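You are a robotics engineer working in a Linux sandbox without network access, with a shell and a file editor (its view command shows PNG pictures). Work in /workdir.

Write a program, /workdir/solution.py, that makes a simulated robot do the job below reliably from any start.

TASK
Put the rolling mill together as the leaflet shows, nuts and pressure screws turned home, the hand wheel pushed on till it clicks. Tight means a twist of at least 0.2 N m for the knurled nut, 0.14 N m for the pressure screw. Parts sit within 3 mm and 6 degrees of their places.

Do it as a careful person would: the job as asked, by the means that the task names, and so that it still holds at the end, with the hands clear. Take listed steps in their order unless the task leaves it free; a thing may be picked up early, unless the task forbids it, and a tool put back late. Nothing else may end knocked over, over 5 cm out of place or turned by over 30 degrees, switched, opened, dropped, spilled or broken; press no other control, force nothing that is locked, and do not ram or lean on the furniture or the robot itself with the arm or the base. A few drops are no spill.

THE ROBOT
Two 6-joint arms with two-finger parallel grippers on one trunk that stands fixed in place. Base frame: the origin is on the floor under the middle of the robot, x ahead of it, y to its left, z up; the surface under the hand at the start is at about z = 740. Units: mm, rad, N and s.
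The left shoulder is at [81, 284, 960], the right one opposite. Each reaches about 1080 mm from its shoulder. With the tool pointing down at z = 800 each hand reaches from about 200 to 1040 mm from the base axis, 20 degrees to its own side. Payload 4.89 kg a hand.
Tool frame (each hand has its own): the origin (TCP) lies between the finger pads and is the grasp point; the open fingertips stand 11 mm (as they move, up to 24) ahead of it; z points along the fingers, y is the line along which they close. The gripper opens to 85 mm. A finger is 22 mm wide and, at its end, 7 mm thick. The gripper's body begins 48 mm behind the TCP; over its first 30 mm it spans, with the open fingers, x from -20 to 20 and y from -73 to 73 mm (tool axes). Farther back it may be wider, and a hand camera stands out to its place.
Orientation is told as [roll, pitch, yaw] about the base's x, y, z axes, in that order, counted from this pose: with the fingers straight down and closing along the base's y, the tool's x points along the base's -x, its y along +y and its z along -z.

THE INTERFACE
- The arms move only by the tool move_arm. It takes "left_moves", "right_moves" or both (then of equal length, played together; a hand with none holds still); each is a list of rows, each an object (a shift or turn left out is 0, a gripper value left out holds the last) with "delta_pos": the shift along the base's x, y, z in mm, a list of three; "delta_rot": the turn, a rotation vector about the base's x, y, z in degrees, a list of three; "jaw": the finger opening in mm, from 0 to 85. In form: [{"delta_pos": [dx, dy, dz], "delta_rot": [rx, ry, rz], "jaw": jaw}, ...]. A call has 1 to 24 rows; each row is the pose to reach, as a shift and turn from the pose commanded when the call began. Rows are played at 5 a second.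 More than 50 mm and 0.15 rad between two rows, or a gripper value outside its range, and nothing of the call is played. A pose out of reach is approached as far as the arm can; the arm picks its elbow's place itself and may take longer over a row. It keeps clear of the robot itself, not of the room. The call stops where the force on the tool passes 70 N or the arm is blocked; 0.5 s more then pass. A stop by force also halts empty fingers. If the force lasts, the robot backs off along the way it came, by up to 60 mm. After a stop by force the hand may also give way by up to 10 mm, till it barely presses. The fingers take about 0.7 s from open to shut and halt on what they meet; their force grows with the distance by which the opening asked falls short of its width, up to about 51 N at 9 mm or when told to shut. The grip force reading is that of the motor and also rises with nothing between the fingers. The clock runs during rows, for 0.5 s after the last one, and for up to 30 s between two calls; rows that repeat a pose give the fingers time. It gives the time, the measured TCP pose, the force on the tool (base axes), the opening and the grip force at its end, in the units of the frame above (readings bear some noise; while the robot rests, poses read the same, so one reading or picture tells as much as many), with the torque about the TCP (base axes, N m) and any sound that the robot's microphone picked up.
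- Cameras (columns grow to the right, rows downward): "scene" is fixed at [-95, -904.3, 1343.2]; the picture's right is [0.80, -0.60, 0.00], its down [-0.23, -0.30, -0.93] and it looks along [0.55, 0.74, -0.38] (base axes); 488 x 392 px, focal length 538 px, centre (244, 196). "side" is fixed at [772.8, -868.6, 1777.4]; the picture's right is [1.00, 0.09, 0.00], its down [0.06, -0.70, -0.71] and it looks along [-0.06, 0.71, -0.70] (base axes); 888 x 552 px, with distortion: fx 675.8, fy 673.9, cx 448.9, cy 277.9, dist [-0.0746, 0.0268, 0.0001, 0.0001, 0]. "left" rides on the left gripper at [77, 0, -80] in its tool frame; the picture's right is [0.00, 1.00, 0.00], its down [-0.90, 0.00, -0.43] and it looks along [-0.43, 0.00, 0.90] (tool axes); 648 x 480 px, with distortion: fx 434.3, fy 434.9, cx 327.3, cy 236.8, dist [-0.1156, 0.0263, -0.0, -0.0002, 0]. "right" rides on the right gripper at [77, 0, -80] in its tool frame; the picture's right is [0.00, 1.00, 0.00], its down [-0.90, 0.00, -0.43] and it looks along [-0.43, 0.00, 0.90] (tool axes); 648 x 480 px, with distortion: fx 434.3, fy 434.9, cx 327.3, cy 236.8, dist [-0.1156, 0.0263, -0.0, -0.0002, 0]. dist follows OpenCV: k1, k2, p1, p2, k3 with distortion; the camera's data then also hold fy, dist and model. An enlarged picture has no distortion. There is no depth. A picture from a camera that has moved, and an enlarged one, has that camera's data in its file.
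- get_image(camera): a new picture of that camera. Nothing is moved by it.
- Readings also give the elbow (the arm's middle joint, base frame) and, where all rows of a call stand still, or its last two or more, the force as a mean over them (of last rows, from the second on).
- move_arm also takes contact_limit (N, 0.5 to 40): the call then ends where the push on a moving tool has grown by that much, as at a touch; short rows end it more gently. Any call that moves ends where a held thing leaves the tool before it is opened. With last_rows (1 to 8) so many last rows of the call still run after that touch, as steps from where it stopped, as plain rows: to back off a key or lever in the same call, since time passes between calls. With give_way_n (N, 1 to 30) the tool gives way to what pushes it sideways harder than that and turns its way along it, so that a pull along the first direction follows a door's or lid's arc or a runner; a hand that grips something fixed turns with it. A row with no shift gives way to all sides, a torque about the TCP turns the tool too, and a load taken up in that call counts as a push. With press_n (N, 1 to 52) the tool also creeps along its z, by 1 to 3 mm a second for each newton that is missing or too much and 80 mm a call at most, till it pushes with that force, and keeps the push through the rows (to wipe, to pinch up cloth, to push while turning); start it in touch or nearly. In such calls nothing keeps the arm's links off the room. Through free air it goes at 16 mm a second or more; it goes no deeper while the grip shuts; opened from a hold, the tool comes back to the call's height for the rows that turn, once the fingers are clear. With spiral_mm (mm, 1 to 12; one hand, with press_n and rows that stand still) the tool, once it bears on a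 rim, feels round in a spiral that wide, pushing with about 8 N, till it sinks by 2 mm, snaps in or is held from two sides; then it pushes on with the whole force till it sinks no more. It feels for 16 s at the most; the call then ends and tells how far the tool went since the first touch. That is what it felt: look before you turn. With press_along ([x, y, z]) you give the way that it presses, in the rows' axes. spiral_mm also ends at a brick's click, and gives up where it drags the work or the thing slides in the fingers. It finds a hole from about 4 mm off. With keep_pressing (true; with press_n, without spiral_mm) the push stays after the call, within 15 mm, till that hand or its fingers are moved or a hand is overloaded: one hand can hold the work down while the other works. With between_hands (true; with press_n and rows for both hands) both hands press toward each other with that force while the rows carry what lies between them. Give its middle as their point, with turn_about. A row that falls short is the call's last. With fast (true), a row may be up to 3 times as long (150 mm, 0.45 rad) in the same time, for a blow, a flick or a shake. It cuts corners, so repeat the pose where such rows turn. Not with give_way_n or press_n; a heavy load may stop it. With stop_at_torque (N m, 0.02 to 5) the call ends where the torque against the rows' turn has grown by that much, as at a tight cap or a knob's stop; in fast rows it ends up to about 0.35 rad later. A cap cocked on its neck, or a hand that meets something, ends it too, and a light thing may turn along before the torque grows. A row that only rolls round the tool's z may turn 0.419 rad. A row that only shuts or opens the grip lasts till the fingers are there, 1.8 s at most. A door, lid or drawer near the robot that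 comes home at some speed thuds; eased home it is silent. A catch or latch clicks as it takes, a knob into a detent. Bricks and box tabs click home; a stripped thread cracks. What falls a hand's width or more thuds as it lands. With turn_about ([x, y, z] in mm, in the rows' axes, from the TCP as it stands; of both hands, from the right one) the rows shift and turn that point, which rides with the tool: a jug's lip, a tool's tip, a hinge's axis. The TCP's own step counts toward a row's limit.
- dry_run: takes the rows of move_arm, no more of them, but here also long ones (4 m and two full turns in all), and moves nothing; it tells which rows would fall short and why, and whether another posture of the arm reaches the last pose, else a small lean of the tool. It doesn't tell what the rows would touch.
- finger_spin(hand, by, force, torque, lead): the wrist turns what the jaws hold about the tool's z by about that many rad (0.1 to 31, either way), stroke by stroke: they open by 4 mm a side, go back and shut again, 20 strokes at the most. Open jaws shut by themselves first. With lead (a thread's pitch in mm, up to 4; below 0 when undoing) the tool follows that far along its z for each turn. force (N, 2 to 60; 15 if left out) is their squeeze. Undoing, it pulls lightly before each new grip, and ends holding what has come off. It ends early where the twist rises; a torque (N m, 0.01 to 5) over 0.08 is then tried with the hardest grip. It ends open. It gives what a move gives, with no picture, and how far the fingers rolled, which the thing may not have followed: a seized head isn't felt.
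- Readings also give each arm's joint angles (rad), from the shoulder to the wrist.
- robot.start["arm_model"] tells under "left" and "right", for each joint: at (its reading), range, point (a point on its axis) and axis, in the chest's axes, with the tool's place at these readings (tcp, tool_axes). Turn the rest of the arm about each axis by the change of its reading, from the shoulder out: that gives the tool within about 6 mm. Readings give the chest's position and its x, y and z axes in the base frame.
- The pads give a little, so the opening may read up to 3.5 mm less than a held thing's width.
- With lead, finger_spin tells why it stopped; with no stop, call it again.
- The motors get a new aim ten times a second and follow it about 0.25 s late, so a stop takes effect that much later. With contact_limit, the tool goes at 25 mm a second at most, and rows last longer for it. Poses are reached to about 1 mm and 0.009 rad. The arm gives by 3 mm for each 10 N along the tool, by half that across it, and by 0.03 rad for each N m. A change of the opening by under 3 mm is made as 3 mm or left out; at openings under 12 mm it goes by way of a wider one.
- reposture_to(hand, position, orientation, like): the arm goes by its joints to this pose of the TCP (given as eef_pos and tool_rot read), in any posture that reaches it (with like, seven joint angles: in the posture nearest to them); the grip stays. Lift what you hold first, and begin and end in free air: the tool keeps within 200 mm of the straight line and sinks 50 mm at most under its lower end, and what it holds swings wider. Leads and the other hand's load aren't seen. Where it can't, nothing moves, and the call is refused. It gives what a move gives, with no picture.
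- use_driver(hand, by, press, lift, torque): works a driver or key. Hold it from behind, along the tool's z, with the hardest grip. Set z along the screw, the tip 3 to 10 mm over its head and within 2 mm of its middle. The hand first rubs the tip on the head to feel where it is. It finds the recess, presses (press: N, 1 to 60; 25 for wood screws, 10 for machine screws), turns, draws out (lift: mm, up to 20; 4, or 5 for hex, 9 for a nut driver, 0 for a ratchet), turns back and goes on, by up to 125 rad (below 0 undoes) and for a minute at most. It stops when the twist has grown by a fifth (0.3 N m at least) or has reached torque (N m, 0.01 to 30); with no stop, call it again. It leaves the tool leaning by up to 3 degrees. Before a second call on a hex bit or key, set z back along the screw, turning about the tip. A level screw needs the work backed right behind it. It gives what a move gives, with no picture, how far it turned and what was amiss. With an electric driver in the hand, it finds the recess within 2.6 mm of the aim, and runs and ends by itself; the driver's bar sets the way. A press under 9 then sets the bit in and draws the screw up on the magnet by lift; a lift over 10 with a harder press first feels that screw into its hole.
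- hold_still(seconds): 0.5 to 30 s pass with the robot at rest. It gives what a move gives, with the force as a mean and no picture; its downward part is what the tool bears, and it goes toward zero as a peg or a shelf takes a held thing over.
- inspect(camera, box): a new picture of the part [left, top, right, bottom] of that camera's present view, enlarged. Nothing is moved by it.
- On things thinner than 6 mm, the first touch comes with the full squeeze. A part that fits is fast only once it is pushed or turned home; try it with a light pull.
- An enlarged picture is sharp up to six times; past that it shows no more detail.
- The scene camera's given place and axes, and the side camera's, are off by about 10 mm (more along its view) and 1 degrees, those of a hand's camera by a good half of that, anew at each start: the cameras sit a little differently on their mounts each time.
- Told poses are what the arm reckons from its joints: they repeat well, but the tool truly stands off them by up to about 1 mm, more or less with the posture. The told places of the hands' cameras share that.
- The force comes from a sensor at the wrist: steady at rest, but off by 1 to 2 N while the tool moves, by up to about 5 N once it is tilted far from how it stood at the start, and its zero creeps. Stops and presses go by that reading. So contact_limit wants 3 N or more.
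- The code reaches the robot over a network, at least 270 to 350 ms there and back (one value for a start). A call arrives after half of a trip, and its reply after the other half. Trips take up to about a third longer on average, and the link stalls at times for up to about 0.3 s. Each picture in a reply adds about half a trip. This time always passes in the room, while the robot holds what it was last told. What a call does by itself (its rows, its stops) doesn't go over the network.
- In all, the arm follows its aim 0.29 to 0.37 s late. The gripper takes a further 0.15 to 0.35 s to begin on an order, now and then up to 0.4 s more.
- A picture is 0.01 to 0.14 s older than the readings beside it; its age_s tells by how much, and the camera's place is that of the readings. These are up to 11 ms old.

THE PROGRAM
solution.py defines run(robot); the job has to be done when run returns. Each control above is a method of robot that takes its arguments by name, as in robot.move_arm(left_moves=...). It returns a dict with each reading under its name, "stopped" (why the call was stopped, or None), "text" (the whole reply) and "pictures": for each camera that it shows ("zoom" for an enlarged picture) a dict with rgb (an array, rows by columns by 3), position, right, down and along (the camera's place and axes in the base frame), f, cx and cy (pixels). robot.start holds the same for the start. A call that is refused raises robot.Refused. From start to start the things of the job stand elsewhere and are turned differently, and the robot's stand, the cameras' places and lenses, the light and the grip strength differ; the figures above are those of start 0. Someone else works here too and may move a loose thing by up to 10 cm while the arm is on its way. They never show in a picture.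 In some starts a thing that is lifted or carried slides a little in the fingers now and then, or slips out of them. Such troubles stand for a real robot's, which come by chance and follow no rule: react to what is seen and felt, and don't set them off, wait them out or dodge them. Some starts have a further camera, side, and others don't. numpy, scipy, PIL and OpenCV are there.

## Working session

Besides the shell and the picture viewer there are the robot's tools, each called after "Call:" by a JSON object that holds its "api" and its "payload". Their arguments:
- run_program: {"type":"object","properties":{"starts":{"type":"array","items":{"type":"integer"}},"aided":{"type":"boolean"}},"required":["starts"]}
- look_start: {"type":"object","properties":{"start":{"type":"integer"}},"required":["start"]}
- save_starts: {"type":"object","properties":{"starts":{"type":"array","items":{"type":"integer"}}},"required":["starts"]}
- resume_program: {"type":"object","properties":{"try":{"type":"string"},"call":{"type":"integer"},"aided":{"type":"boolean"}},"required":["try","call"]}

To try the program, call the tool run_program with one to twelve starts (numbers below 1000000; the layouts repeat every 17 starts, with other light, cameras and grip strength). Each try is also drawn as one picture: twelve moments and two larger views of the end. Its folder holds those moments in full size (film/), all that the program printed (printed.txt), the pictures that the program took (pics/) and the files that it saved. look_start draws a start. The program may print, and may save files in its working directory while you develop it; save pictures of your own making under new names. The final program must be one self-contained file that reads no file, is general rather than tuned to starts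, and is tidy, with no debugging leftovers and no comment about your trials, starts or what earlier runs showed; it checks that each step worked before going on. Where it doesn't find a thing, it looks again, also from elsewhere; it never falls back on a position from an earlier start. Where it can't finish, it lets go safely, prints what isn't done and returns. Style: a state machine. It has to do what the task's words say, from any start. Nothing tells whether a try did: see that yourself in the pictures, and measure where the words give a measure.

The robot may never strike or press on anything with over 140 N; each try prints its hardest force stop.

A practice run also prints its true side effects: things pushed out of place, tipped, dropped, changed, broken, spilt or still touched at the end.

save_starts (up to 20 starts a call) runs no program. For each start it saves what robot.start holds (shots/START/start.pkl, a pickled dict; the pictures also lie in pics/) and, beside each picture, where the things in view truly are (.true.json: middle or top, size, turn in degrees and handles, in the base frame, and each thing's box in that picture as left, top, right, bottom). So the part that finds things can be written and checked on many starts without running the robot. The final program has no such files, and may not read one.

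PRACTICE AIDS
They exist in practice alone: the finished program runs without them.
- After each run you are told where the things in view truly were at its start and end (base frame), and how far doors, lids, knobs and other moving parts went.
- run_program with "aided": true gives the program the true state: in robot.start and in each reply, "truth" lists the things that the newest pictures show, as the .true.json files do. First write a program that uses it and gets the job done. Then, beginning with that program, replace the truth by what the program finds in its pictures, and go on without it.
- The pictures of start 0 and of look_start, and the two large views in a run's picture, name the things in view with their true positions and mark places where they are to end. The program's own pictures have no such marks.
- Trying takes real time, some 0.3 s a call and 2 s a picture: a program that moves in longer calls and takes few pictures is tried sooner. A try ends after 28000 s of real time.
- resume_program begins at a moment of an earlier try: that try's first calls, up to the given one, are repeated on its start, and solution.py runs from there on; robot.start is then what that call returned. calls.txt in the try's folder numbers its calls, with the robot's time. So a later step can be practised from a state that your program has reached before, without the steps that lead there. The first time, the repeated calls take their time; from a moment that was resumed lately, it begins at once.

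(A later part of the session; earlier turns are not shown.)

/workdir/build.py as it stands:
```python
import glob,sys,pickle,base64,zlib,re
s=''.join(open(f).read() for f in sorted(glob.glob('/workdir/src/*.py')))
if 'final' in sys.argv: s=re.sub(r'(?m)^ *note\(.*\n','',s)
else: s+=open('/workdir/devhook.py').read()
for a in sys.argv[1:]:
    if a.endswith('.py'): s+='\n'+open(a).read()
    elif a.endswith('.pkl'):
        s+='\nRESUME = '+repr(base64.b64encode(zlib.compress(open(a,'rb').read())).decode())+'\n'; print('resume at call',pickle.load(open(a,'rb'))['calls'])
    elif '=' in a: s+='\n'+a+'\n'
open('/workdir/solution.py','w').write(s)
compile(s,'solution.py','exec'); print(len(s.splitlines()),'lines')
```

```bash
cd /workdir && cat src/c_vision.py src/d_arm.py
```

```text
# ---------------------------------------------------------------- vision

EDGE_CONTRAST = 2.5
DIRECTIONS = 12


class Picture:
    """A picture with its lens, the pose of the tool that took it and the camera's mount on that tool."""

    def __init__(self, data, tool, mount, blockers=()):
        self.rgb = np.ascontiguousarray(data["rgb"], np.uint8)
        self.focal = np.array([data["f"], data.get("fy", data["f"])], np.float32)
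        self.centre = np.array([data["cx"], data["cy"]], np.float32) - 0.5
        self.lens = np.array(data.get("dist", (0, 0)), np.float32)[:2]
        self.tool, self.mount = tool, mount
        self.blockers = list(blockers)

    @property
    def camera(self):
        return self.tool @ self.mount

    def slopes(self):
        """Gradients of the three colours, along the columns and along the rows."""
        tones = cv2.GaussianBlur(np.sqrt(self.rgb.astype(np.float32) + 12) * 20, (0, 0), 0.9)
        return [cv2.Sobel(tones, -1, dx, 1 - dx, scale=0.125) for dx in (1, 0)]

    def edge_maps(self):
        """For each of several directions, how clear an edge with that normal lies near each pixel."""
        gx, gy = self.slopes
        xx, xy, yy = ((a * b).mean(2) for a, b in ((gx, gx), (gx, gy), (gy, gy)))
        maps = []
        for angle in np.arange(DIRECTIONS) * np.pi / DIRECTIONS:
            c, s = float(np.cos(angle)), float(np.sin(angle))
            across = c * c * xx + 2 * c * s * xy + s * s * yy
            clarity = np.maximum(across - 3 * (xx + yy - across), 0) / (across + (2 * EDGE_CONTRAST) ** 2)
            maps.append(cv2.GaussianBlur(cv2.dilate(clarity, np.ones((3, 3))), (0, 0), 1.0))
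        return np.array(maps)

    def tints(self):
        """How much redder, bluer and lighter than the green of the bench top each pixel is."""
        tones = np.log(cv2.GaussianBlur(self.rgb.astype(np.float32), (0, 0), 1.2) + 6)
        tints = np.dstack([tones[..., 0] - tones[..., 1], tones[..., 2] - tones[..., 1], tones[..., 1]])
        green = np.array([-0.17, -0.13, 4.7])
        for width in (0.13, 0.08):
            near = np.hypot(*(tints[::4, ::4, :2] - green[:2]).transpose(2, 0, 1)) < width
            if near.sum() > 200:
                green = np.median(tints[::4, ::4][near], 0)
        return tints - green

    def paints(self):
        """The colour class of each pixel."""
        red, blue, light = self.tints.transpose(2, 0, 1)
        return np.select([(np.hypot(red, blue) < 0.095) & (light > -0.9) & (light < 0.45), blue - 0.5 * red > 0.19,
                          (red > 0.7) & (blue > -0.4), blue < -0.11, light > 0.3, light < -0.45],
                         [GREEN, BLUE, RED, GOLD, GLARE, DARK], GREY)

    def bent(self, x, y, z):
        """Columns and rows of points whose coordinates in the camera's frame are given."""
        depth = np.maximum(z, 1.0)
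        x, y = x / depth, y / depth
        square = np.minimum(x * x + y * y, 2.0)
        gain = 1 + square * (self.lens[0] + self.lens[1] * square)
        return x * gain * self.focal[0] + self.centre[0], y * gain * self.focal[1] + self.centre[1]

    def pixels(self, points):
        return np.stack(self.bent(*points.T), 1)

    def project(self, points):
        return self.pixels(apply(inverse(self.camera), np.atleast_2d(points)))

    def rays(self, pixels):
        """Directions, in base axes, in which the pixels look."""
        bent = flat = (np.atleast_2d(pixels) - self.centre) / self.focal
        for _ in range(8):
            square = (flat ** 2).sum(1, keepdims=True)
            flat = bent / (1 + self.lens[0] * square + self.lens[1] * square ** 2)
        return unit(np.c_[flat, np.ones(len(flat))] @ self.camera[:3, :3].T)

    def on_level(self, pixels, level):
        """The points at a given height that the pixels show."""
        eye, rays = self.camera[:3, 3], self.rays(pixels)
        return eye + rays * (level - eye[2]) / np.minimum(rays[:, 2:], -0.05)

    def contains(self, pixels, margin=3):
        return ((pixels > margin) & (pixels < np.array(self.rgb.shape[1::-1]) - 1 - margin)).all(1)

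    def silhouette(self, shape, place, margin=0):
        """The pixels that a shape covers, grown by a margin."""
        mask = np.zeros(self.rgb.shape[:2], np.uint8)
        seen = inverse(self.camera) @ place
        for corners in shape.hulls:
            points = apply(seen, corners)
            points = points[points[:, 2] > 10]
            if len(points) > 2:
                hull = cv2.convexHull(np.round(np.clip(self.pixels(points), -3000, 3000) * 4).astype(np.int32))
                cv2.fillConvexPoly(mask, hull, 1, shift=2)
        return grown(mask, margin)

    def facing_edges(self, shape, seen):
        """Edge points that a shape, posed in the camera's frame, shows: their indices and normals in the picture."""
        index = shape.visible(inverse(seen)[:3, 3])
        points = apply(seen, shape.points[index])
        along = self.pixels(points + 0.5 * shape.tangents[index] @ seen[:3, :3].T) - self.pixels(points)
        keep = (points[:, 2] > 20) & (np.linalg.norm(along, axis=1) * points[:, 2] > 0.1 * self.focal[0])
        return index[keep], unit(along[keep])[:, ::-1] * (1, -1)

    def shows(self, points, blockers=()):
        """Which of the points, given in the camera's frame, lie in the picture and are not hidden."""
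        keep = self.contains(self.pixels(points)) & (np.abs(points[:, :2]).max(1, initial=0) < 1.1 * points[:, 2])
        for other, place in [*self.blockers, *blockers]:
            into = inverse(place) @ self.camera
            keep[keep] = ~other.hides(apply(into, points[keep]), into[:3, 3])
        return keep

    def outline(self, shape, seen, blockers=()):
        """The edge points of a shape that show in the picture: indices, pixels and normals."""
        index, normals = self.facing_edges(shape, seen)
        points = apply(seen, shape.points[index])
        keep = self.shows(points, blockers)
        return index[keep], self.pixels(points[keep]), normals[keep]

    def edge_offsets(self, pixels, normals, reach):
        """For each pixel, how far along its normal the likeliest edge lies, and how clear it is (0 to 1)."""
        steps = np.arange(-np.ceil(reach) - 1, np.ceil(reach) + 2)
        grid = (pixels[:, None] + steps[None, :, None] * normals[:, None]).astype(np.float32)
        gx, gy = (cv2.remap(slope, grid[..., 0], grid[..., 1], cv2.INTER_LINEAR) for slope in self.slopes)
        nx, ny = normals[:, 0, None, None], normals[:, 1, None, None]
        across = np.sqrt(((gx * nx + gy * ny) ** 2).mean(2))
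        along = np.sqrt(((gy * nx - gx * ny) ** 2).mean(2))
        before, here, after = across[:, :-2], across[:, 1:-1], across[:, 2:]
        peak = (here >= before) & (here > after) & (here > 1.8 * along[:, 1:-1])
        offsets = steps[1:-1] + 0.5 * (after - before) / np.maximum(2 * here - before - after, 1e-6) * peak
        clarity = peak * here ** 2 / (here ** 2 + EDGE_CONTRAST ** 2)
        best = np.argmax(clarity * here ** 0.25 * np.exp(-1.5 * (offsets / reach) ** 2), 1)
        rows = np.arange(len(best))
        return offsets[rows, best], clarity[rows, best]


def grown(mask, margin):
    kernel = cv2.getStructuringElement(cv2.MORPH_ELLIPSE, (2 * abs(margin) + 1,) * 2)
    return (cv2.dilate if margin > 0 else cv2.erode)(mask.astype(np.uint8), kernel) > 0


def fit_edges(sights, places, spread, reaches):
    """Adjust parameters till the edges of shapes lie on the edges in pictures.

    sights: (picture, shape, blockers) triples; places(x): each shape's pose in its camera's frame;
    spread: prior deviation of each parameter; reaches: search range in mm for each round.
    Returns the parameters, the share of each sight's edges that was found, and the covariance.
    """
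    spread = np.asarray(spread, float)
    x = np.zeros(len(spread))
    normal, support = np.eye(len(x)), []
    for reach in reaches:
        seen = places(x)
        nudged = [places(x + 0.01 * row) for row in np.eye(len(x))]
        rows, gaps, weights, widths, support = [], [], [], [], []
        for k, (picture, shape, blockers) in enumerate(sights):
            index, pixels, normals = picture.outline(shape, seen[k], blockers)
            if len(index) < 8:
                support.append(0.0)
                continue
            points = shape.points[index]
            scale = picture.focal[0] / np.median(apply(seen[k], points)[:, 2])
            width = max(reach * scale, 1.5)
            offsets, clarity = picture.edge_offsets(pixels, normals, width)
            slopes = [((picture.pixels(apply(place[k], points)) - pixels) * normals).sum(1) for place in nudged]
            rows.append(np.array(slopes).T * 100 * spread)
            gaps.append(offsets)
            weights.append(clarity / (1.0 + 0.5 * width) ** 2)
            widths.append(np.full(len(index), width))
            support.append(float(np.mean(clarity * (np.abs(offsets) < max(0.5 * scale, 1.2)))))
        if not rows:
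            break
        rows, gaps, weights, widths = np.vstack(rows), *map(np.concatenate, (gaps, weights, widths))
        step = np.zeros(len(x))
        for tolerance in (1.0, 0.6, 0.4, 0.3):
            robust = weights / (1 + ((gaps - rows @ step) / (tolerance * widths)) ** 2) ** 2
            normal = rows.T @ (rows * robust[:, None]) + np.eye(len(x))
            step = np.linalg.solve(normal, rows.T @ (robust * gaps) - x / spread)
        x = x + step * spread
    return x, support, np.linalg.inv(normal) * np.outer(spread, spread)


# ---------------------------------------------------------------- the arms

TOLD_MOUNT = pose(77, 0, -80, roll=-25.5, yaw=90)
# How far the tool may rest from its aim, in mm and degrees.
PLAY = np.array([0.8, 0.8, 0.8, 0.4, 0.4, 0.4])
# How far the arm gives under a push, in mm for each newton.
GIVE = 0.36


class Trouble(Exception):
    """A step did not go as it should."""


def rigid(position, x_axis, y_axis, z_axis):
    left, _, right = np.linalg.svd(np.c_[x_axis, y_axis, z_axis])
    result = np.eye(4)
    result[:3, :3], result[:3, 3] = left @ right, position
    return result


def camera_pose(data):
    return rigid(data["position"], data["right"], data["down"], data["along"])


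def cross(a, b):
    return np.array([a[1] * b[2] - a[2] * b[1], a[2] * b[0] - a[0] * b[2], a[0] * b[1] - a[1] * b[0]])


class Arm:
    """Kinematics of one arm, in the posture with the elbow up."""

    UPPER, FORE, ASIDE, WRIST, TOOL = 425.0, 392.0, 134.0, 100.0, 242.0
    STRETCH = 812.0

    def __init__(self, side, start):
        model = start["arm_model"][side]
        self.side, self.sign = side, 1 if side == "left" else -1
        self.base = np.add(start["chest position"], model["point"][0])
        self.limits = np.delete(np.array(model["range"], float), 2, 0) + (0.06, -0.06)
        self.limits[4] = 0.5, np.pi - 0.5
        self.parking = pose(330, 400, 1150, pitch=180) if side == "left" else pose(290, -560, 1150, pitch=180, yaw=-30)

    def joints(self, tool):
        """The joint angles for a pose of the tool, or None where it is out of reach."""
        forward = tool[:3, 2]
        wrist = tool[:3, 3] - self.TOOL * forward - self.base
        radius = np.hypot(wrist[0], wrist[1])
        if radius < 1.3 * self.ASIDE:
            return None
        swing = np.arctan2(wrist[1], wrist[0]) + self.sign * np.arcsin(self.ASIDE / radius)
        out, left = np.array([np.cos(swing), np.sin(swing), 0]), np.array([-np.sin(swing), np.cos(swing), 0])
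        link = unit(cross(forward, left))
        far, high = (wrist - self.WRIST * link) @ out, wrist[2] - self.WRIST * link[2]
        span = np.hypot(far, high)
        if not 120 < span < self.STRETCH:
            return None
        elbow = np.arccos((span ** 2 - self.UPPER ** 2 - self.FORE ** 2) / (2 * self.UPPER * self.FORE))
        lift = np.arctan2(far, high) - np.arctan2(self.FORE * np.sin(elbow), self.UPPER + self.FORE * np.cos(elbow))
        angles = np.array([-self.sign * swing, lift, elbow, lift + elbow + np.arctan2(link[2], link @ out),
                           np.arccos(np.clip(-self.sign * forward @ left, -1, 1)),
                           -self.sign * np.arctan2(-tool[:3, 0] @ cross(forward, link), -tool[:3, 0] @ link)])
        return angles if ((angles > self.limits[:, 0]) & (angles < self.limits[:, 1])).all() else None

    def chain(self, angles):
        """The tool's pose for joint angles, and the links as rods (start, end, radius)."""
        swing, lift, elbow, nod, lean, roll = angles * (-self.sign, 1, 1, 1, 1, -self.sign)
        out, left = np.array([np.cos(swing), np.sin(swing), 0]), np.array([-np.sin(swing), np.cos(swing), 0])
        inward = -self.sign * left
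        middle = self.base + self.UPPER * (np.sin(lift) * out + np.cos(lift) * Z)
        end = middle + self.FORE * (np.sin(lift + elbow) * out + np.cos(lift + elbow) * Z)
        link = np.cos(nod - lift - elbow) * out + np.sin(nod - lift - elbow) * Z
        corner = end + self.ASIDE * inward
        wrist = corner + self.WRIST * link
        forward = np.cos(lean) * inward + np.sin(lean) * cross(left, link)
        x_axis = -np.cos(roll) * link - np.sin(roll) * cross(forward, link)
        tool = np.eye(4)
        tool[:3] = np.array([x_axis, cross(forward, x_axis), forward, wrist + self.TOOL * forward]).T
        return tool, [(self.base - 160 * Z, self.base, 75), (self.base + 138 * inward, middle + 138 * inward, 55),
                      (middle + 20 * inward, middle + 150 * inward, 56), (middle + 7 * inward, end + 7 * inward, 42),
                      (end - 16 * inward, corner, 42), (corner - 20 * link, wrist, 42),
                      (wrist - 20 * forward, wrist + 85 * forward, 42)]

    @functools.lru_cache(8)
    def bulk(self, angles):
        """Centres and radii of balls that fill the links; the last two enclose the gripper."""
        tool, rods = self.chain(np.array(angles))
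        shares = np.linspace(0, 1, 8)[:, None]
        centres = [start + shares * (end - start) for start, end, _ in rods] + [apply(tool, [-90 * Z, 0 * Z])]
        return np.vstack(centres), np.r_[np.repeat([radius for *_, radius in rods], len(shares)), 100.0, 100.0]


class Hand(Arm):
    """One arm with its gripper and camera. `aim` is the pose last commanded, `tool` the one last read.

    The tool's readings and the camera's told places differ by a steady `bias`; poses are kept in the camera's terms.
    """

    def __init__(self, robot, side):
        super().__init__(side, robot.start)
        self.robot = robot
        self.bias, self.looks, self.clicked = np.zeros(3), 0, False
        self.read(robot.start)
        self.aim = self.tool
        self.mount = TOLD_MOUNT

    def read(self, reply):
        def reading(name):
            return reply[f"{self.side}_{name}"]

        self.tool = pose(*(self.bias + reading("eef_pos")), *np.degrees(reading("tool_rot"))) @ pose(pitch=180)
        self.angles = np.delete(np.array(reading("joint angles"), float), 2)
        self.opening, self.squeeze = reading("grip_width"), reading("gripper_force")
        self.clicked |= bool(re.search(r"heard:.*(snap|click)", reply["text"]))
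        return reply

    def follow(self, poses, jaw=None, **options):
        """Move through the poses. Returns why the move was stopped, or None."""
        for first in range(0, len(poses), 24):
            steps = [difference(self.aim, target) for target in poses[first:first + 24]]
            rows = [{"delta_pos": step[:3].tolist(), "delta_rot": step[3:].tolist()} for step in steps]
            if jaw is not None:
                rows[0]["jaw"] = float(np.clip(jaw, 0, 85))
            stop = self.read(self.robot.move_arm(**{f"{self.side}_moves": rows}, **options))["stopped"]
            if stop or "press_n" in options:
                self.aim = self.tool
                return stop
            self.aim = moved(self.aim, steps[-1])
        error = difference(self.aim, self.tool)
        self.aim = moved(self.aim, error - 0.75 * np.clip(error, -PLAY, PLAY))
        return "the tool fell short of its aim" if np.linalg.norm(error[:3]) > 8 else None

    def glide(self, target, stride=25.0, **options):
        """Move in a straight line."""
        step = difference(self.aim, target)
        count = int(max(np.linalg.norm(step[:3]) / stride, np.linalg.norm(step[3:]) / 6)) + 1
        return self.follow([moved(self.aim, step * (k + 1) / count) for k in range(count)], **options)

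    def set_jaw(self, opening):
        self.follow([self.aim], jaw=opening)

    def press(self, way, forces, **options):
        """Push with one force after the other till something has clicked, then ease off."""
        for force in forces:
            self.follow([self.aim] * 8, press_n=force, press_along=way.tolist(), **options)
            if self.clicked:
                break
        self.glide(shifted(self.aim, -GIVE * force * way), 5)

    def spin(self, angle, thread):
        """Turn a part along its thread, stroke by stroke. Returns whether the twist rose to the thread's torque."""
        reply = self.read(self.robot.finger_spin(hand=self.side, by=angle, force=20, torque=thread.torque,
                                                 lead=float(np.copysign(thread.lead, angle))))
        self.aim = self.tool
        return "rose to the torque" in reply["text"]

    def picture(self, data):
        tool = camera_pose(data) @ inverse(TOLD_MOUNT)
        return Picture(data, tool, self.mount, [(hand_shape(round(max(self.opening, 0)), False), tool)])

    def look(self):
        picture = self.picture(self.robot.get_image(camera=self.side)["pictures"][self.side])
        self.looks += 1
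        change = (picture.tool - self.tool)[:3, 3] / self.looks
        self.bias, self.tool, self.aim = self.bias + change, shifted(self.tool, change), shifted(self.aim, change)
        return picture
```

```bash
cd /workdir && python3 build.py
```

```text
2209 lines
```

Call:
{"api": "run_program", "payload": {"starts": [17,18,21,26,19,20]}}

```text
start 17: the program ran to its end; ended at 1900 s after 442 calls; force stops 0; side effects: none; picture: runs/021_start17/film.png
truly, at the start (base frame, mm): saddle bearing middle [531.0, 238.0, 750.0], turned -106.0 degrees; saddle bearing middle [516.0, 298.0, 750.0], turned -116.0 degrees; double bearing middle [611.0, 347.0, 760.0], turned -81.0 degrees; double bearing middle [897.0, 327.0, 760.0], turned 12.0 degrees; arch bearing middle [838.0, 159.0, 756.0], turned -93.0 degrees; arch bearing middle [704.0, 203.0, 756.0], turned -90.0 degrees; long roller middle [707.0, -240.0, 768.0], turned 0.0 degrees; short roller middle [793.0, -224.0, 768.0], turned -180.0 degrees; bridge plate middle [685.0, 421.0, 746.0], turned -18.0 degrees; bridge plate middle [516.0, 395.0, 746.0], turned 164.0 degrees; feed table middle [506.0, 141.0, 756.0], turned -46.0 degrees; feed table middle [548.0, -20.0, 756.0], turned 142.0 degrees; gear guard middle [841.0, 441.0, 799.0], turned 134.0 degrees; knurled nut middle [477.0, -107.0, 747.0], turned -65.0 degrees; knurled nut middle [871.0, -28.0, 747.0], turned -56.0 degrees; knurled nut middle [617.0, 289.0, 747.0], turned 4.0 degrees
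truly, at the end (base frame, mm): saddle bearing middle [700.0, -2.0, 792.0], turned -90.0 degrees; saddle bearing middle [700.0, 102.0, 792.0], turned -90.0 degrees; double bearing middle [700.0, 102.0, 822.0], turned -90.0 degrees; double bearing middle [700.0, -2.0, 822.0], turned 90.0 degrees; arch bearing middle [700.0, 102.0, 859.0], turned -90.0 degrees; arch bearing middle [700.0, -2.0, 859.0], turned 90.0 degrees; long roller middle [700.0, 46.0, 802.0], turned 0.0 degrees; short roller middle [700.0, 60.0, 843.0], turned 180.0 degrees; bridge plate middle [700.0, 102.0, 883.0], turned -90.0 degrees; bridge plate middle [700.0, -1.0, 883.0], turned 90.0 degrees; feed table middle [762.0, 50.0, 812.0], turned -90.0 degrees; feed table middle [638.0, 50.0, 812.0], turned 91.0 degrees; gear guard middle [700.0, 135.0, 813.0], turned -90.0 degrees; knurled nut middle [735.0, -2.0, 896.0], turned -21.0 degrees; knurled nut middle [665.0, -2.0, 896.0], turned -85.0 degrees; knurled nut middle [735.0, 102.0, 896.0], turned -22.0 degrees
The rolling mill is put together.

start 18: the program ran to its end; ended at 787 s after 314 calls; force stops 0; side effects: none; picture: runs/021_start18/film.png
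truly, at the start (base frame, mm): saddle bearing middle [679.0, 258.0, 750.0], turned -82.0 degrees; saddle bearing middle [759.0, 402.0, 750.0], turned -95.0 degrees; double bearing middle [692.0, 35.0, 760.0], turned -12.0 degrees; double bearing middle [736.0, 473.0, 760.0], turned -53.0 degrees; arch bearing middle [750.0, 305.0, 756.0], turned -91.0 degrees; arch bearing middle [848.0, 333.0, 756.0], turned -55.0 degrees; long roller middle [857.0, -189.0, 768.0], turned 0.0 degrees; short roller middle [943.0, -174.0, 768.0], turned -180.0 degrees; bridge plate middle [699.0, 137.0, 746.0], turned -9.0 degrees; bridge plate middle [681.0, 567.0, 746.0], turned -7.0 degrees; feed table middle [755.0, -70.0, 756.0], turned -66.0 degrees; feed table middle [738.0, -156.0, 756.0], turned -75.0 degrees; gear guard middle [896.0, 453.0, 799.0], turned 118.0 degrees; knurled nut middle [982.0, 6.0, 747.0], turned -54.0 degrees; knurled nut middle [822.0, -20.0, 747.0], turned 131.0 degrees; knurled nut middle [844.0, 246.0, 747.0], turned -153.0 degrees
truly, at the end (base frame, mm): saddle bearing middle [850.0, 48.0, 792.0], turned -90.0 degrees; saddle bearing middle [850.0, 152.0, 792.0], turned -90.0 degrees; double bearing middle [850.0, 48.0, 822.0], turned 90.0 degrees; double bearing middle [850.0, 152.0, 822.0], turned -90.0 degrees; arch bearing middle [850.0, 152.0, 859.0], turned -90.0 degrees; arch bearing middle [850.0, 48.0, 859.0], turned -90.0 degrees; long roller middle [850.0, 95.0, 802.0], turned 0.0 degrees; short roller middle [850.0, 110.0, 843.0], turned 0.0 degrees; bridge plate middle [850.0, 152.0, 883.0], turned 90.0 degrees; bridge plate middle [850.0, 48.0, 883.0], turned 90.0 degrees; feed table middle [755.0, -70.0, 756.0], turned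 -66.0 degrees; feed table middle [738.0, -156.0, 756.0], turned -75.0 degrees; gear guard middle [896.0, 453.0, 799.0], turned 118.0 degrees; knurled nut middle [982.0, 6.0, 747.0], turned -54.0 degrees; knurled nut middle [885.0, 48.0, 904.0], turned 102.0 degrees; knurled nut middle [885.0, 152.0, 896.0], turned 152.0 degrees
Setback: the fingers missed the saddle bearing
Setback: the left arm has no clear way
Setback: the left arm has no clear way
Setback: the left arm has no clear way
Setback: the left arm has no clear way
Setback: the left arm has no clear way
Setback: the left arm has no clear way
Setback: the left arm has no clear way
Setback: the left arm has no clear way
Setback: the left arm has no clear way
Not done: knurled nut, knurled nut, knurled nut, pressure screw, pressure screw, feed table, feed table, gear

start 21: the program ran to its end; ended at 683 s after 280 calls; force stops 0; side effects: none; picture: runs/021_start21/film.png
truly, at the start (base frame, mm): saddle bearing middle [681.0, 319.0, 750.0], turned -63.0 degrees; saddle bearing middle [551.0, 261.0, 750.0], turned -60.0 degrees; double bearing middle [850.0, 413.0, 760.0], turned 20.0 degrees; double bearing middle [550.0, 430.0, 760.0], turned 93.0 degrees; arch bearing middle [679.0, 204.0, 756.0], turned -111.0 degrees; arch bearing middle [775.0, 312.0, 756.0], turned -80.0 degrees; long roller middle [757.0, -239.0, 768.0], turned 0.0 degrees; short roller middle [843.0, -224.0, 768.0], turned -180.0 degrees; bridge plate middle [733.0, 424.0, 746.0], turned 57.0 degrees; bridge plate middle [575.0, 523.0, 746.0], turned -67.0 degrees; feed table middle [679.0, -215.0, 756.0], turned -93.0 degrees; feed table middle [596.0, 28.0, 756.0], turned -30.0 degrees; gear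 guard middle [599.0, 101.0, 799.0], turned 94.0 degrees; knurled nut middle [883.0, 82.0, 747.0], turned 90.0 degrees; knurled nut middle [913.0, -131.0, 747.0], turned -151.0 degrees; knurled nut middle [863.0, 182.0, 747.0], turned -7.0 degrees
truly, at the end (base frame, mm): saddle bearing middle [750.0, 102.0, 792.0], turned -90.0 degrees; saddle bearing middle [750.0, -2.0, 792.0], turned -90.0 degrees; double bearing middle [750.0, 102.0, 822.0], turned 90.0 degrees; double bearing middle [750.0, -2.0, 822.0], turned -90.0 degrees; arch bearing middle [750.0, -2.0, 859.0], turned -90.0 degrees; arch bearing middle [750.0, 102.0, 859.0], turned -90.0 degrees; long roller middle [750.0, 45.0, 802.0], turned 0.0 degrees; short roller middle [750.0, 61.0, 843.0], turned -180.0 degrees; bridge plate middle [750.0, 102.0, 883.0], turned 90.0 degrees; bridge plate middle [575.0, 523.0, 746.0], turned -67.0 degrees; feed table middle [679.0, -215.0, 756.0], turned -93.0 degrees; feed table middle [596.0, 28.0, 756.0], turned -30.0 degrees; gear guard middle [599.0, 101.0, 799.0], turned 94.0 degrees; knurled nut middle [883.0, 82.0, 747.0], turned 90.0 degrees; knurled nut middle [913.0, -131.0, 747.0], turned -151.0 degrees; knurled nut middle [863.0, 182.0, 747.0], turned -7.0 degrees
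Setback: the fingers missed the saddle bearing
Setback: the fingers met something over the bridge plate
Setback: the fingers met something over the bridge plate
Setback: the fingers met something over the bridge plate
Setback: the fingers met something over the bridge plate
Setback: the fingers met something over the bridge plate
Setback: the fingers met something over the bridge plate
Setback: the fingers met something over the bridge plate
Setback: the fingers met something over the bridge plate
Setback: the fingers met something over the bridge plate
Not done: bridge plate, knurled nut, knurled nut, knurled nut, knurled nut, pressure screw, pressure screw, fe

start 26: the program ran to its end; ended at 600 s after 259 calls; force stops 0; side effects: none; picture: runs/021_start26/film.png
truly, at the start (base frame, mm): saddle bearing middle [655.0, 223.0, 750.0], turned -124.0 degrees; saddle bearing middle [677.0, 363.0, 750.0], turned -93.0 degrees; double bearing middle [998.0, 101.0, 760.0], turned 22.0 degrees; double bearing middle [639.0, 579.0, 760.0], turned -20.0 degrees; arch bearing middle [869.0, 246.0, 756.0], turned -90.0 degrees; arch bearing middle [757.0, 385.0, 756.0], turned -91.0 degrees; long roller middle [857.0, -189.0, 768.0], turned 0.0 degrees; short roller middle [943.0, -174.0, 768.0], turned -180.0 degrees; bridge plate middle [953.0, 493.0, 746.0], turned 84.0 degrees; bridge plate middle [804.0, 553.0, 746.0], turned 121.0 degrees; feed table middle [733.0, 147.0, 756.0], turned 85.0 degrees; feed table middle [733.0, -113.0, 756.0], turned -116.0 degrees; gear guard middle [669.0, 476.0, 799.0], turned -39.0 degrees; knurled nut middle [823.0, 349.0, 747.0], turned 39.0 degrees; knurled nut middle [875.0, 316.0, 747.0],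 turned 109.0 degrees; knurled nut middle [719.0, 257.0, 747.0], turned -18.0 degrees
truly, at the end (base frame, mm): saddle bearing middle [850.0, 48.0, 792.0], turned -90.0 degrees; saddle bearing middle [850.0, 152.0, 792.0], turned -90.0 degrees; double bearing middle [850.0, 152.0, 822.0], turned -90.0 degrees; double bearing middle [850.0, 48.0, 822.0], turned 90.0 degrees; arch bearing middle [869.0, 246.0, 756.0], turned -90.0 degrees; arch bearing middle [757.0, 385.0, 756.0], turned -91.0 degrees; long roller middle [851.0, 95.0, 802.0], turned 0.0 degrees; short roller middle [943.0, -174.0, 768.0], turned -180.0 degrees; bridge plate middle [953.0, 493.0, 746.0], turned 84.0 degrees; bridge plate middle [804.0, 553.0, 746.0], turned 121.0 degrees; feed table middle [733.0, 147.0, 756.0], turned 85.0 degrees; feed table middle [733.0, -113.0, 756.0], turned -116.0 degrees; gear guard middle [669.0, 476.0, 799.0], turned -39.0 degrees; knurled nut middle [823.0, 349.0, 747.0], turned 39.0 degrees; knurled nut middle [875.0, 316.0, 747.0], turned 109.0 degrees; knurled nut middle [719.0, 257.0, 747.0], turned -18.0 degrees
Setback: the short roller is not where it was
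Setback: the short roller is not where it was
Setback: no way is found to take the short roller
Setback: no way is found to take the short roller
Setback: no way is found to take the short roller
Setback: no way is found to take the short roller
Setback: no way is found to take the short roller
Setback: no way is found to take the short roller
Setback: no way is found to take the short roller
Not done: short roller, arch bearing, arch bearing, bridge plate, bridge plate, knurled nut, knurled nut, knur

start 19: the program ran to its end; ended at 2598 s after 772 calls; force stops 0; side effects: none; picture: runs/021_start19/film.png
truly, at the start (base frame, mm): saddle bearing middle [664.0, 157.0, 750.0], turned -90.0 degrees; saddle bearing middle [634.0, 243.0, 750.0], turned -97.0 degrees; double bearing middle [952.0, 69.0, 760.0], turned -160.0 degrees; double bearing middle [729.0, 426.0, 760.0], turned 59.0 degrees; arch bearing middle [932.0, 243.0, 756.0], turned -72.0 degrees; arch bearing middle [798.0, 276.0, 756.0], turned -76.0 degrees; long roller middle [807.0, -189.0, 768.0], turned 0.0 degrees; short roller middle [893.0, -174.0, 768.0], turned -180.0 degrees; bridge plate middle [616.0, 479.0, 746.0], turned 41.0 degrees; bridge plate middle [794.0, 566.0, 746.0], turned -109.0 degrees; feed table middle [694.0, -90.0, 756.0], turned -2.0 degrees; feed table middle [668.0, -367.0, 756.0], turned 75.0 degrees; gear guard middle [817.0, 366.0, 799.0], turned 73.0 degrees; knurled nut middle [923.0, -4.0, 747.0], turned -78.0 degrees; knurled nut middle [636.0, 349.0, 747.0], turned -131.0 degrees; knurled nut middle [861.0, -24.0, 747.0], turned 46.0 degrees
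truly, at the end (base frame, mm): saddle bearing middle [800.0, 48.0, 792.0], turned -90.0 degrees; saddle bearing middle [800.0, 152.0, 792.0], turned -90.0 degrees; double bearing middle [800.0, 48.0, 822.0], turned 90.0 degrees; double bearing middle [800.0, 152.0, 822.0], turned 90.0 degrees; arch bearing middle [800.0, 48.0, 859.0], turned -90.0 degrees; arch bearing middle [800.0, 152.0, 859.0], turned -90.0 degrees; long roller middle [800.0, 95.0, 802.0], turned 0.0 degrees; short roller middle [800.0, 111.0, 843.0], turned 0.0 degrees; bridge plate middle [800.0, 152.0, 883.0], turned 90.0 degrees; bridge plate middle [800.0, 48.0, 883.0], turned -90.0 degrees; feed table middle [694.0, -90.0, 756.0], turned -2.0 degrees; feed table middle [668.0, -367.0, 756.0], turned 75.0 degrees; gear guard middle [817.0, 366.0, 799.0], turned 73.0 degrees; knurled nut middle [765.0, 48.0, 896.0], turned -127.0 degrees; knurled nut middle [835.0, 152.0, 896.0], turned -143.0 degrees; knurled nut middle [765.0, 152.0, 896.0], turned 55.0 degrees
Setback: the hand was stopped as it left the knurled nut
Setback: the pressure screw did not come up
Setback: no pressure screw is in sight
Setback: the pressure screw is not where it was
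Setback: no pressure screw is in sight
Setback: no pressure screw is in sight
Setback: the pressure screw is not where it was
Setback: no pressure screw is in sight
Setback: no pressure screw is in sight
Setback: the pressure screw is not where it was
Setback: no pressure screw is in sight
Not done: pressure screw, feed table, feed table, gear guard, hand wheel

start 20: the program ran to its end; ended at 2093 s after 498 calls; force stops 0; side effects: none; picture: runs/021_start20/film.png
truly, at the start (base frame, mm): saddle bearing middle [374.0, 213.0, 750.0], turned -104.0 degrees; saddle bearing middle [383.0, 408.0, 750.0], turned -70.0 degrees; double bearing middle [364.0, 1.0, 760.0], turned 47.0 degrees; double bearing middle [486.0, 283.0, 760.0], turned 87.0 degrees; arch bearing middle [554.0, 287.0, 756.0], turned -103.0 degrees; arch bearing middle [519.0, 399.0, 756.0], turned -99.0 degrees; long roller middle [557.0, -190.0, 768.0], turned 0.0 degrees; short roller middle [643.0, -174.0, 768.0], turned -180.0 degrees; bridge plate middle [627.0, 573.0, 746.0], turned -83.0 degrees; bridge plate middle [473.0, 528.0, 746.0], turned -37.0 degrees; feed table middle [432.0, -116.0, 756.0], turned -163.0 degrees; feed table middle [493.0, -375.0, 756.0], turned 0.0 degrees; gear guard middle [383.0, 337.0, 799.0], turned -176.0 degrees; knurled nut middle [418.0, 132.0, 747.0], turned -78.0 degrees; knurled nut middle [372.0, 109.0, 747.0], turned -110.0 degrees; knurled nut middle [567.0, -57.0, 747.0], turned 176.0 degrees
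truly, at the end (base frame, mm): saddle bearing middle [550.0, 152.0, 792.0], turned -90.0 degrees; saddle bearing middle [550.0, 48.0, 792.0], turned -90.0 degrees; double bearing middle [550.0, 48.0, 822.0], turned 90.0 degrees; double bearing middle [550.0, 152.0, 822.0], turned 90.0 degrees; arch bearing middle [550.0, 48.0, 859.0], turned -90.0 degrees; arch bearing middle [550.0, 152.0, 859.0], turned -90.0 degrees; long roller middle [550.0, 96.0, 802.0], turned 0.0 degrees; short roller middle [550.0, 111.0, 843.0], turned -180.0 degrees; bridge plate middle [549.0, 48.0, 883.0], turned -90.0 degrees; bridge plate middle [550.0, 152.0, 883.0], turned -90.0 degrees; feed table middle [612.0, 100.0, 812.0], turned -90.0 degrees; feed table middle [488.0, 100.0, 812.0], turned 90.0 degrees; gear guard middle [550.0, 185.0, 813.0], turned -90.0 degrees; knurled nut middle [585.0, 48.0, 896.0], turned -78.0 degrees; knurled nut middle [585.0, 152.0, 896.0], turned -87.0 degrees; knurled nut middle [515.0, 152.0, 896.0], turned -173.0 degrees
Setback: the left arm was stopped on its way: stopped in row 9 (left hand): the held thing left the tool; the 
Setback: the bridge plate did not come up
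Setback: the left arm was stopped on its way: stopped in row 11 (left hand): the held thing left the tool; the
The rolling mill is put together.
```

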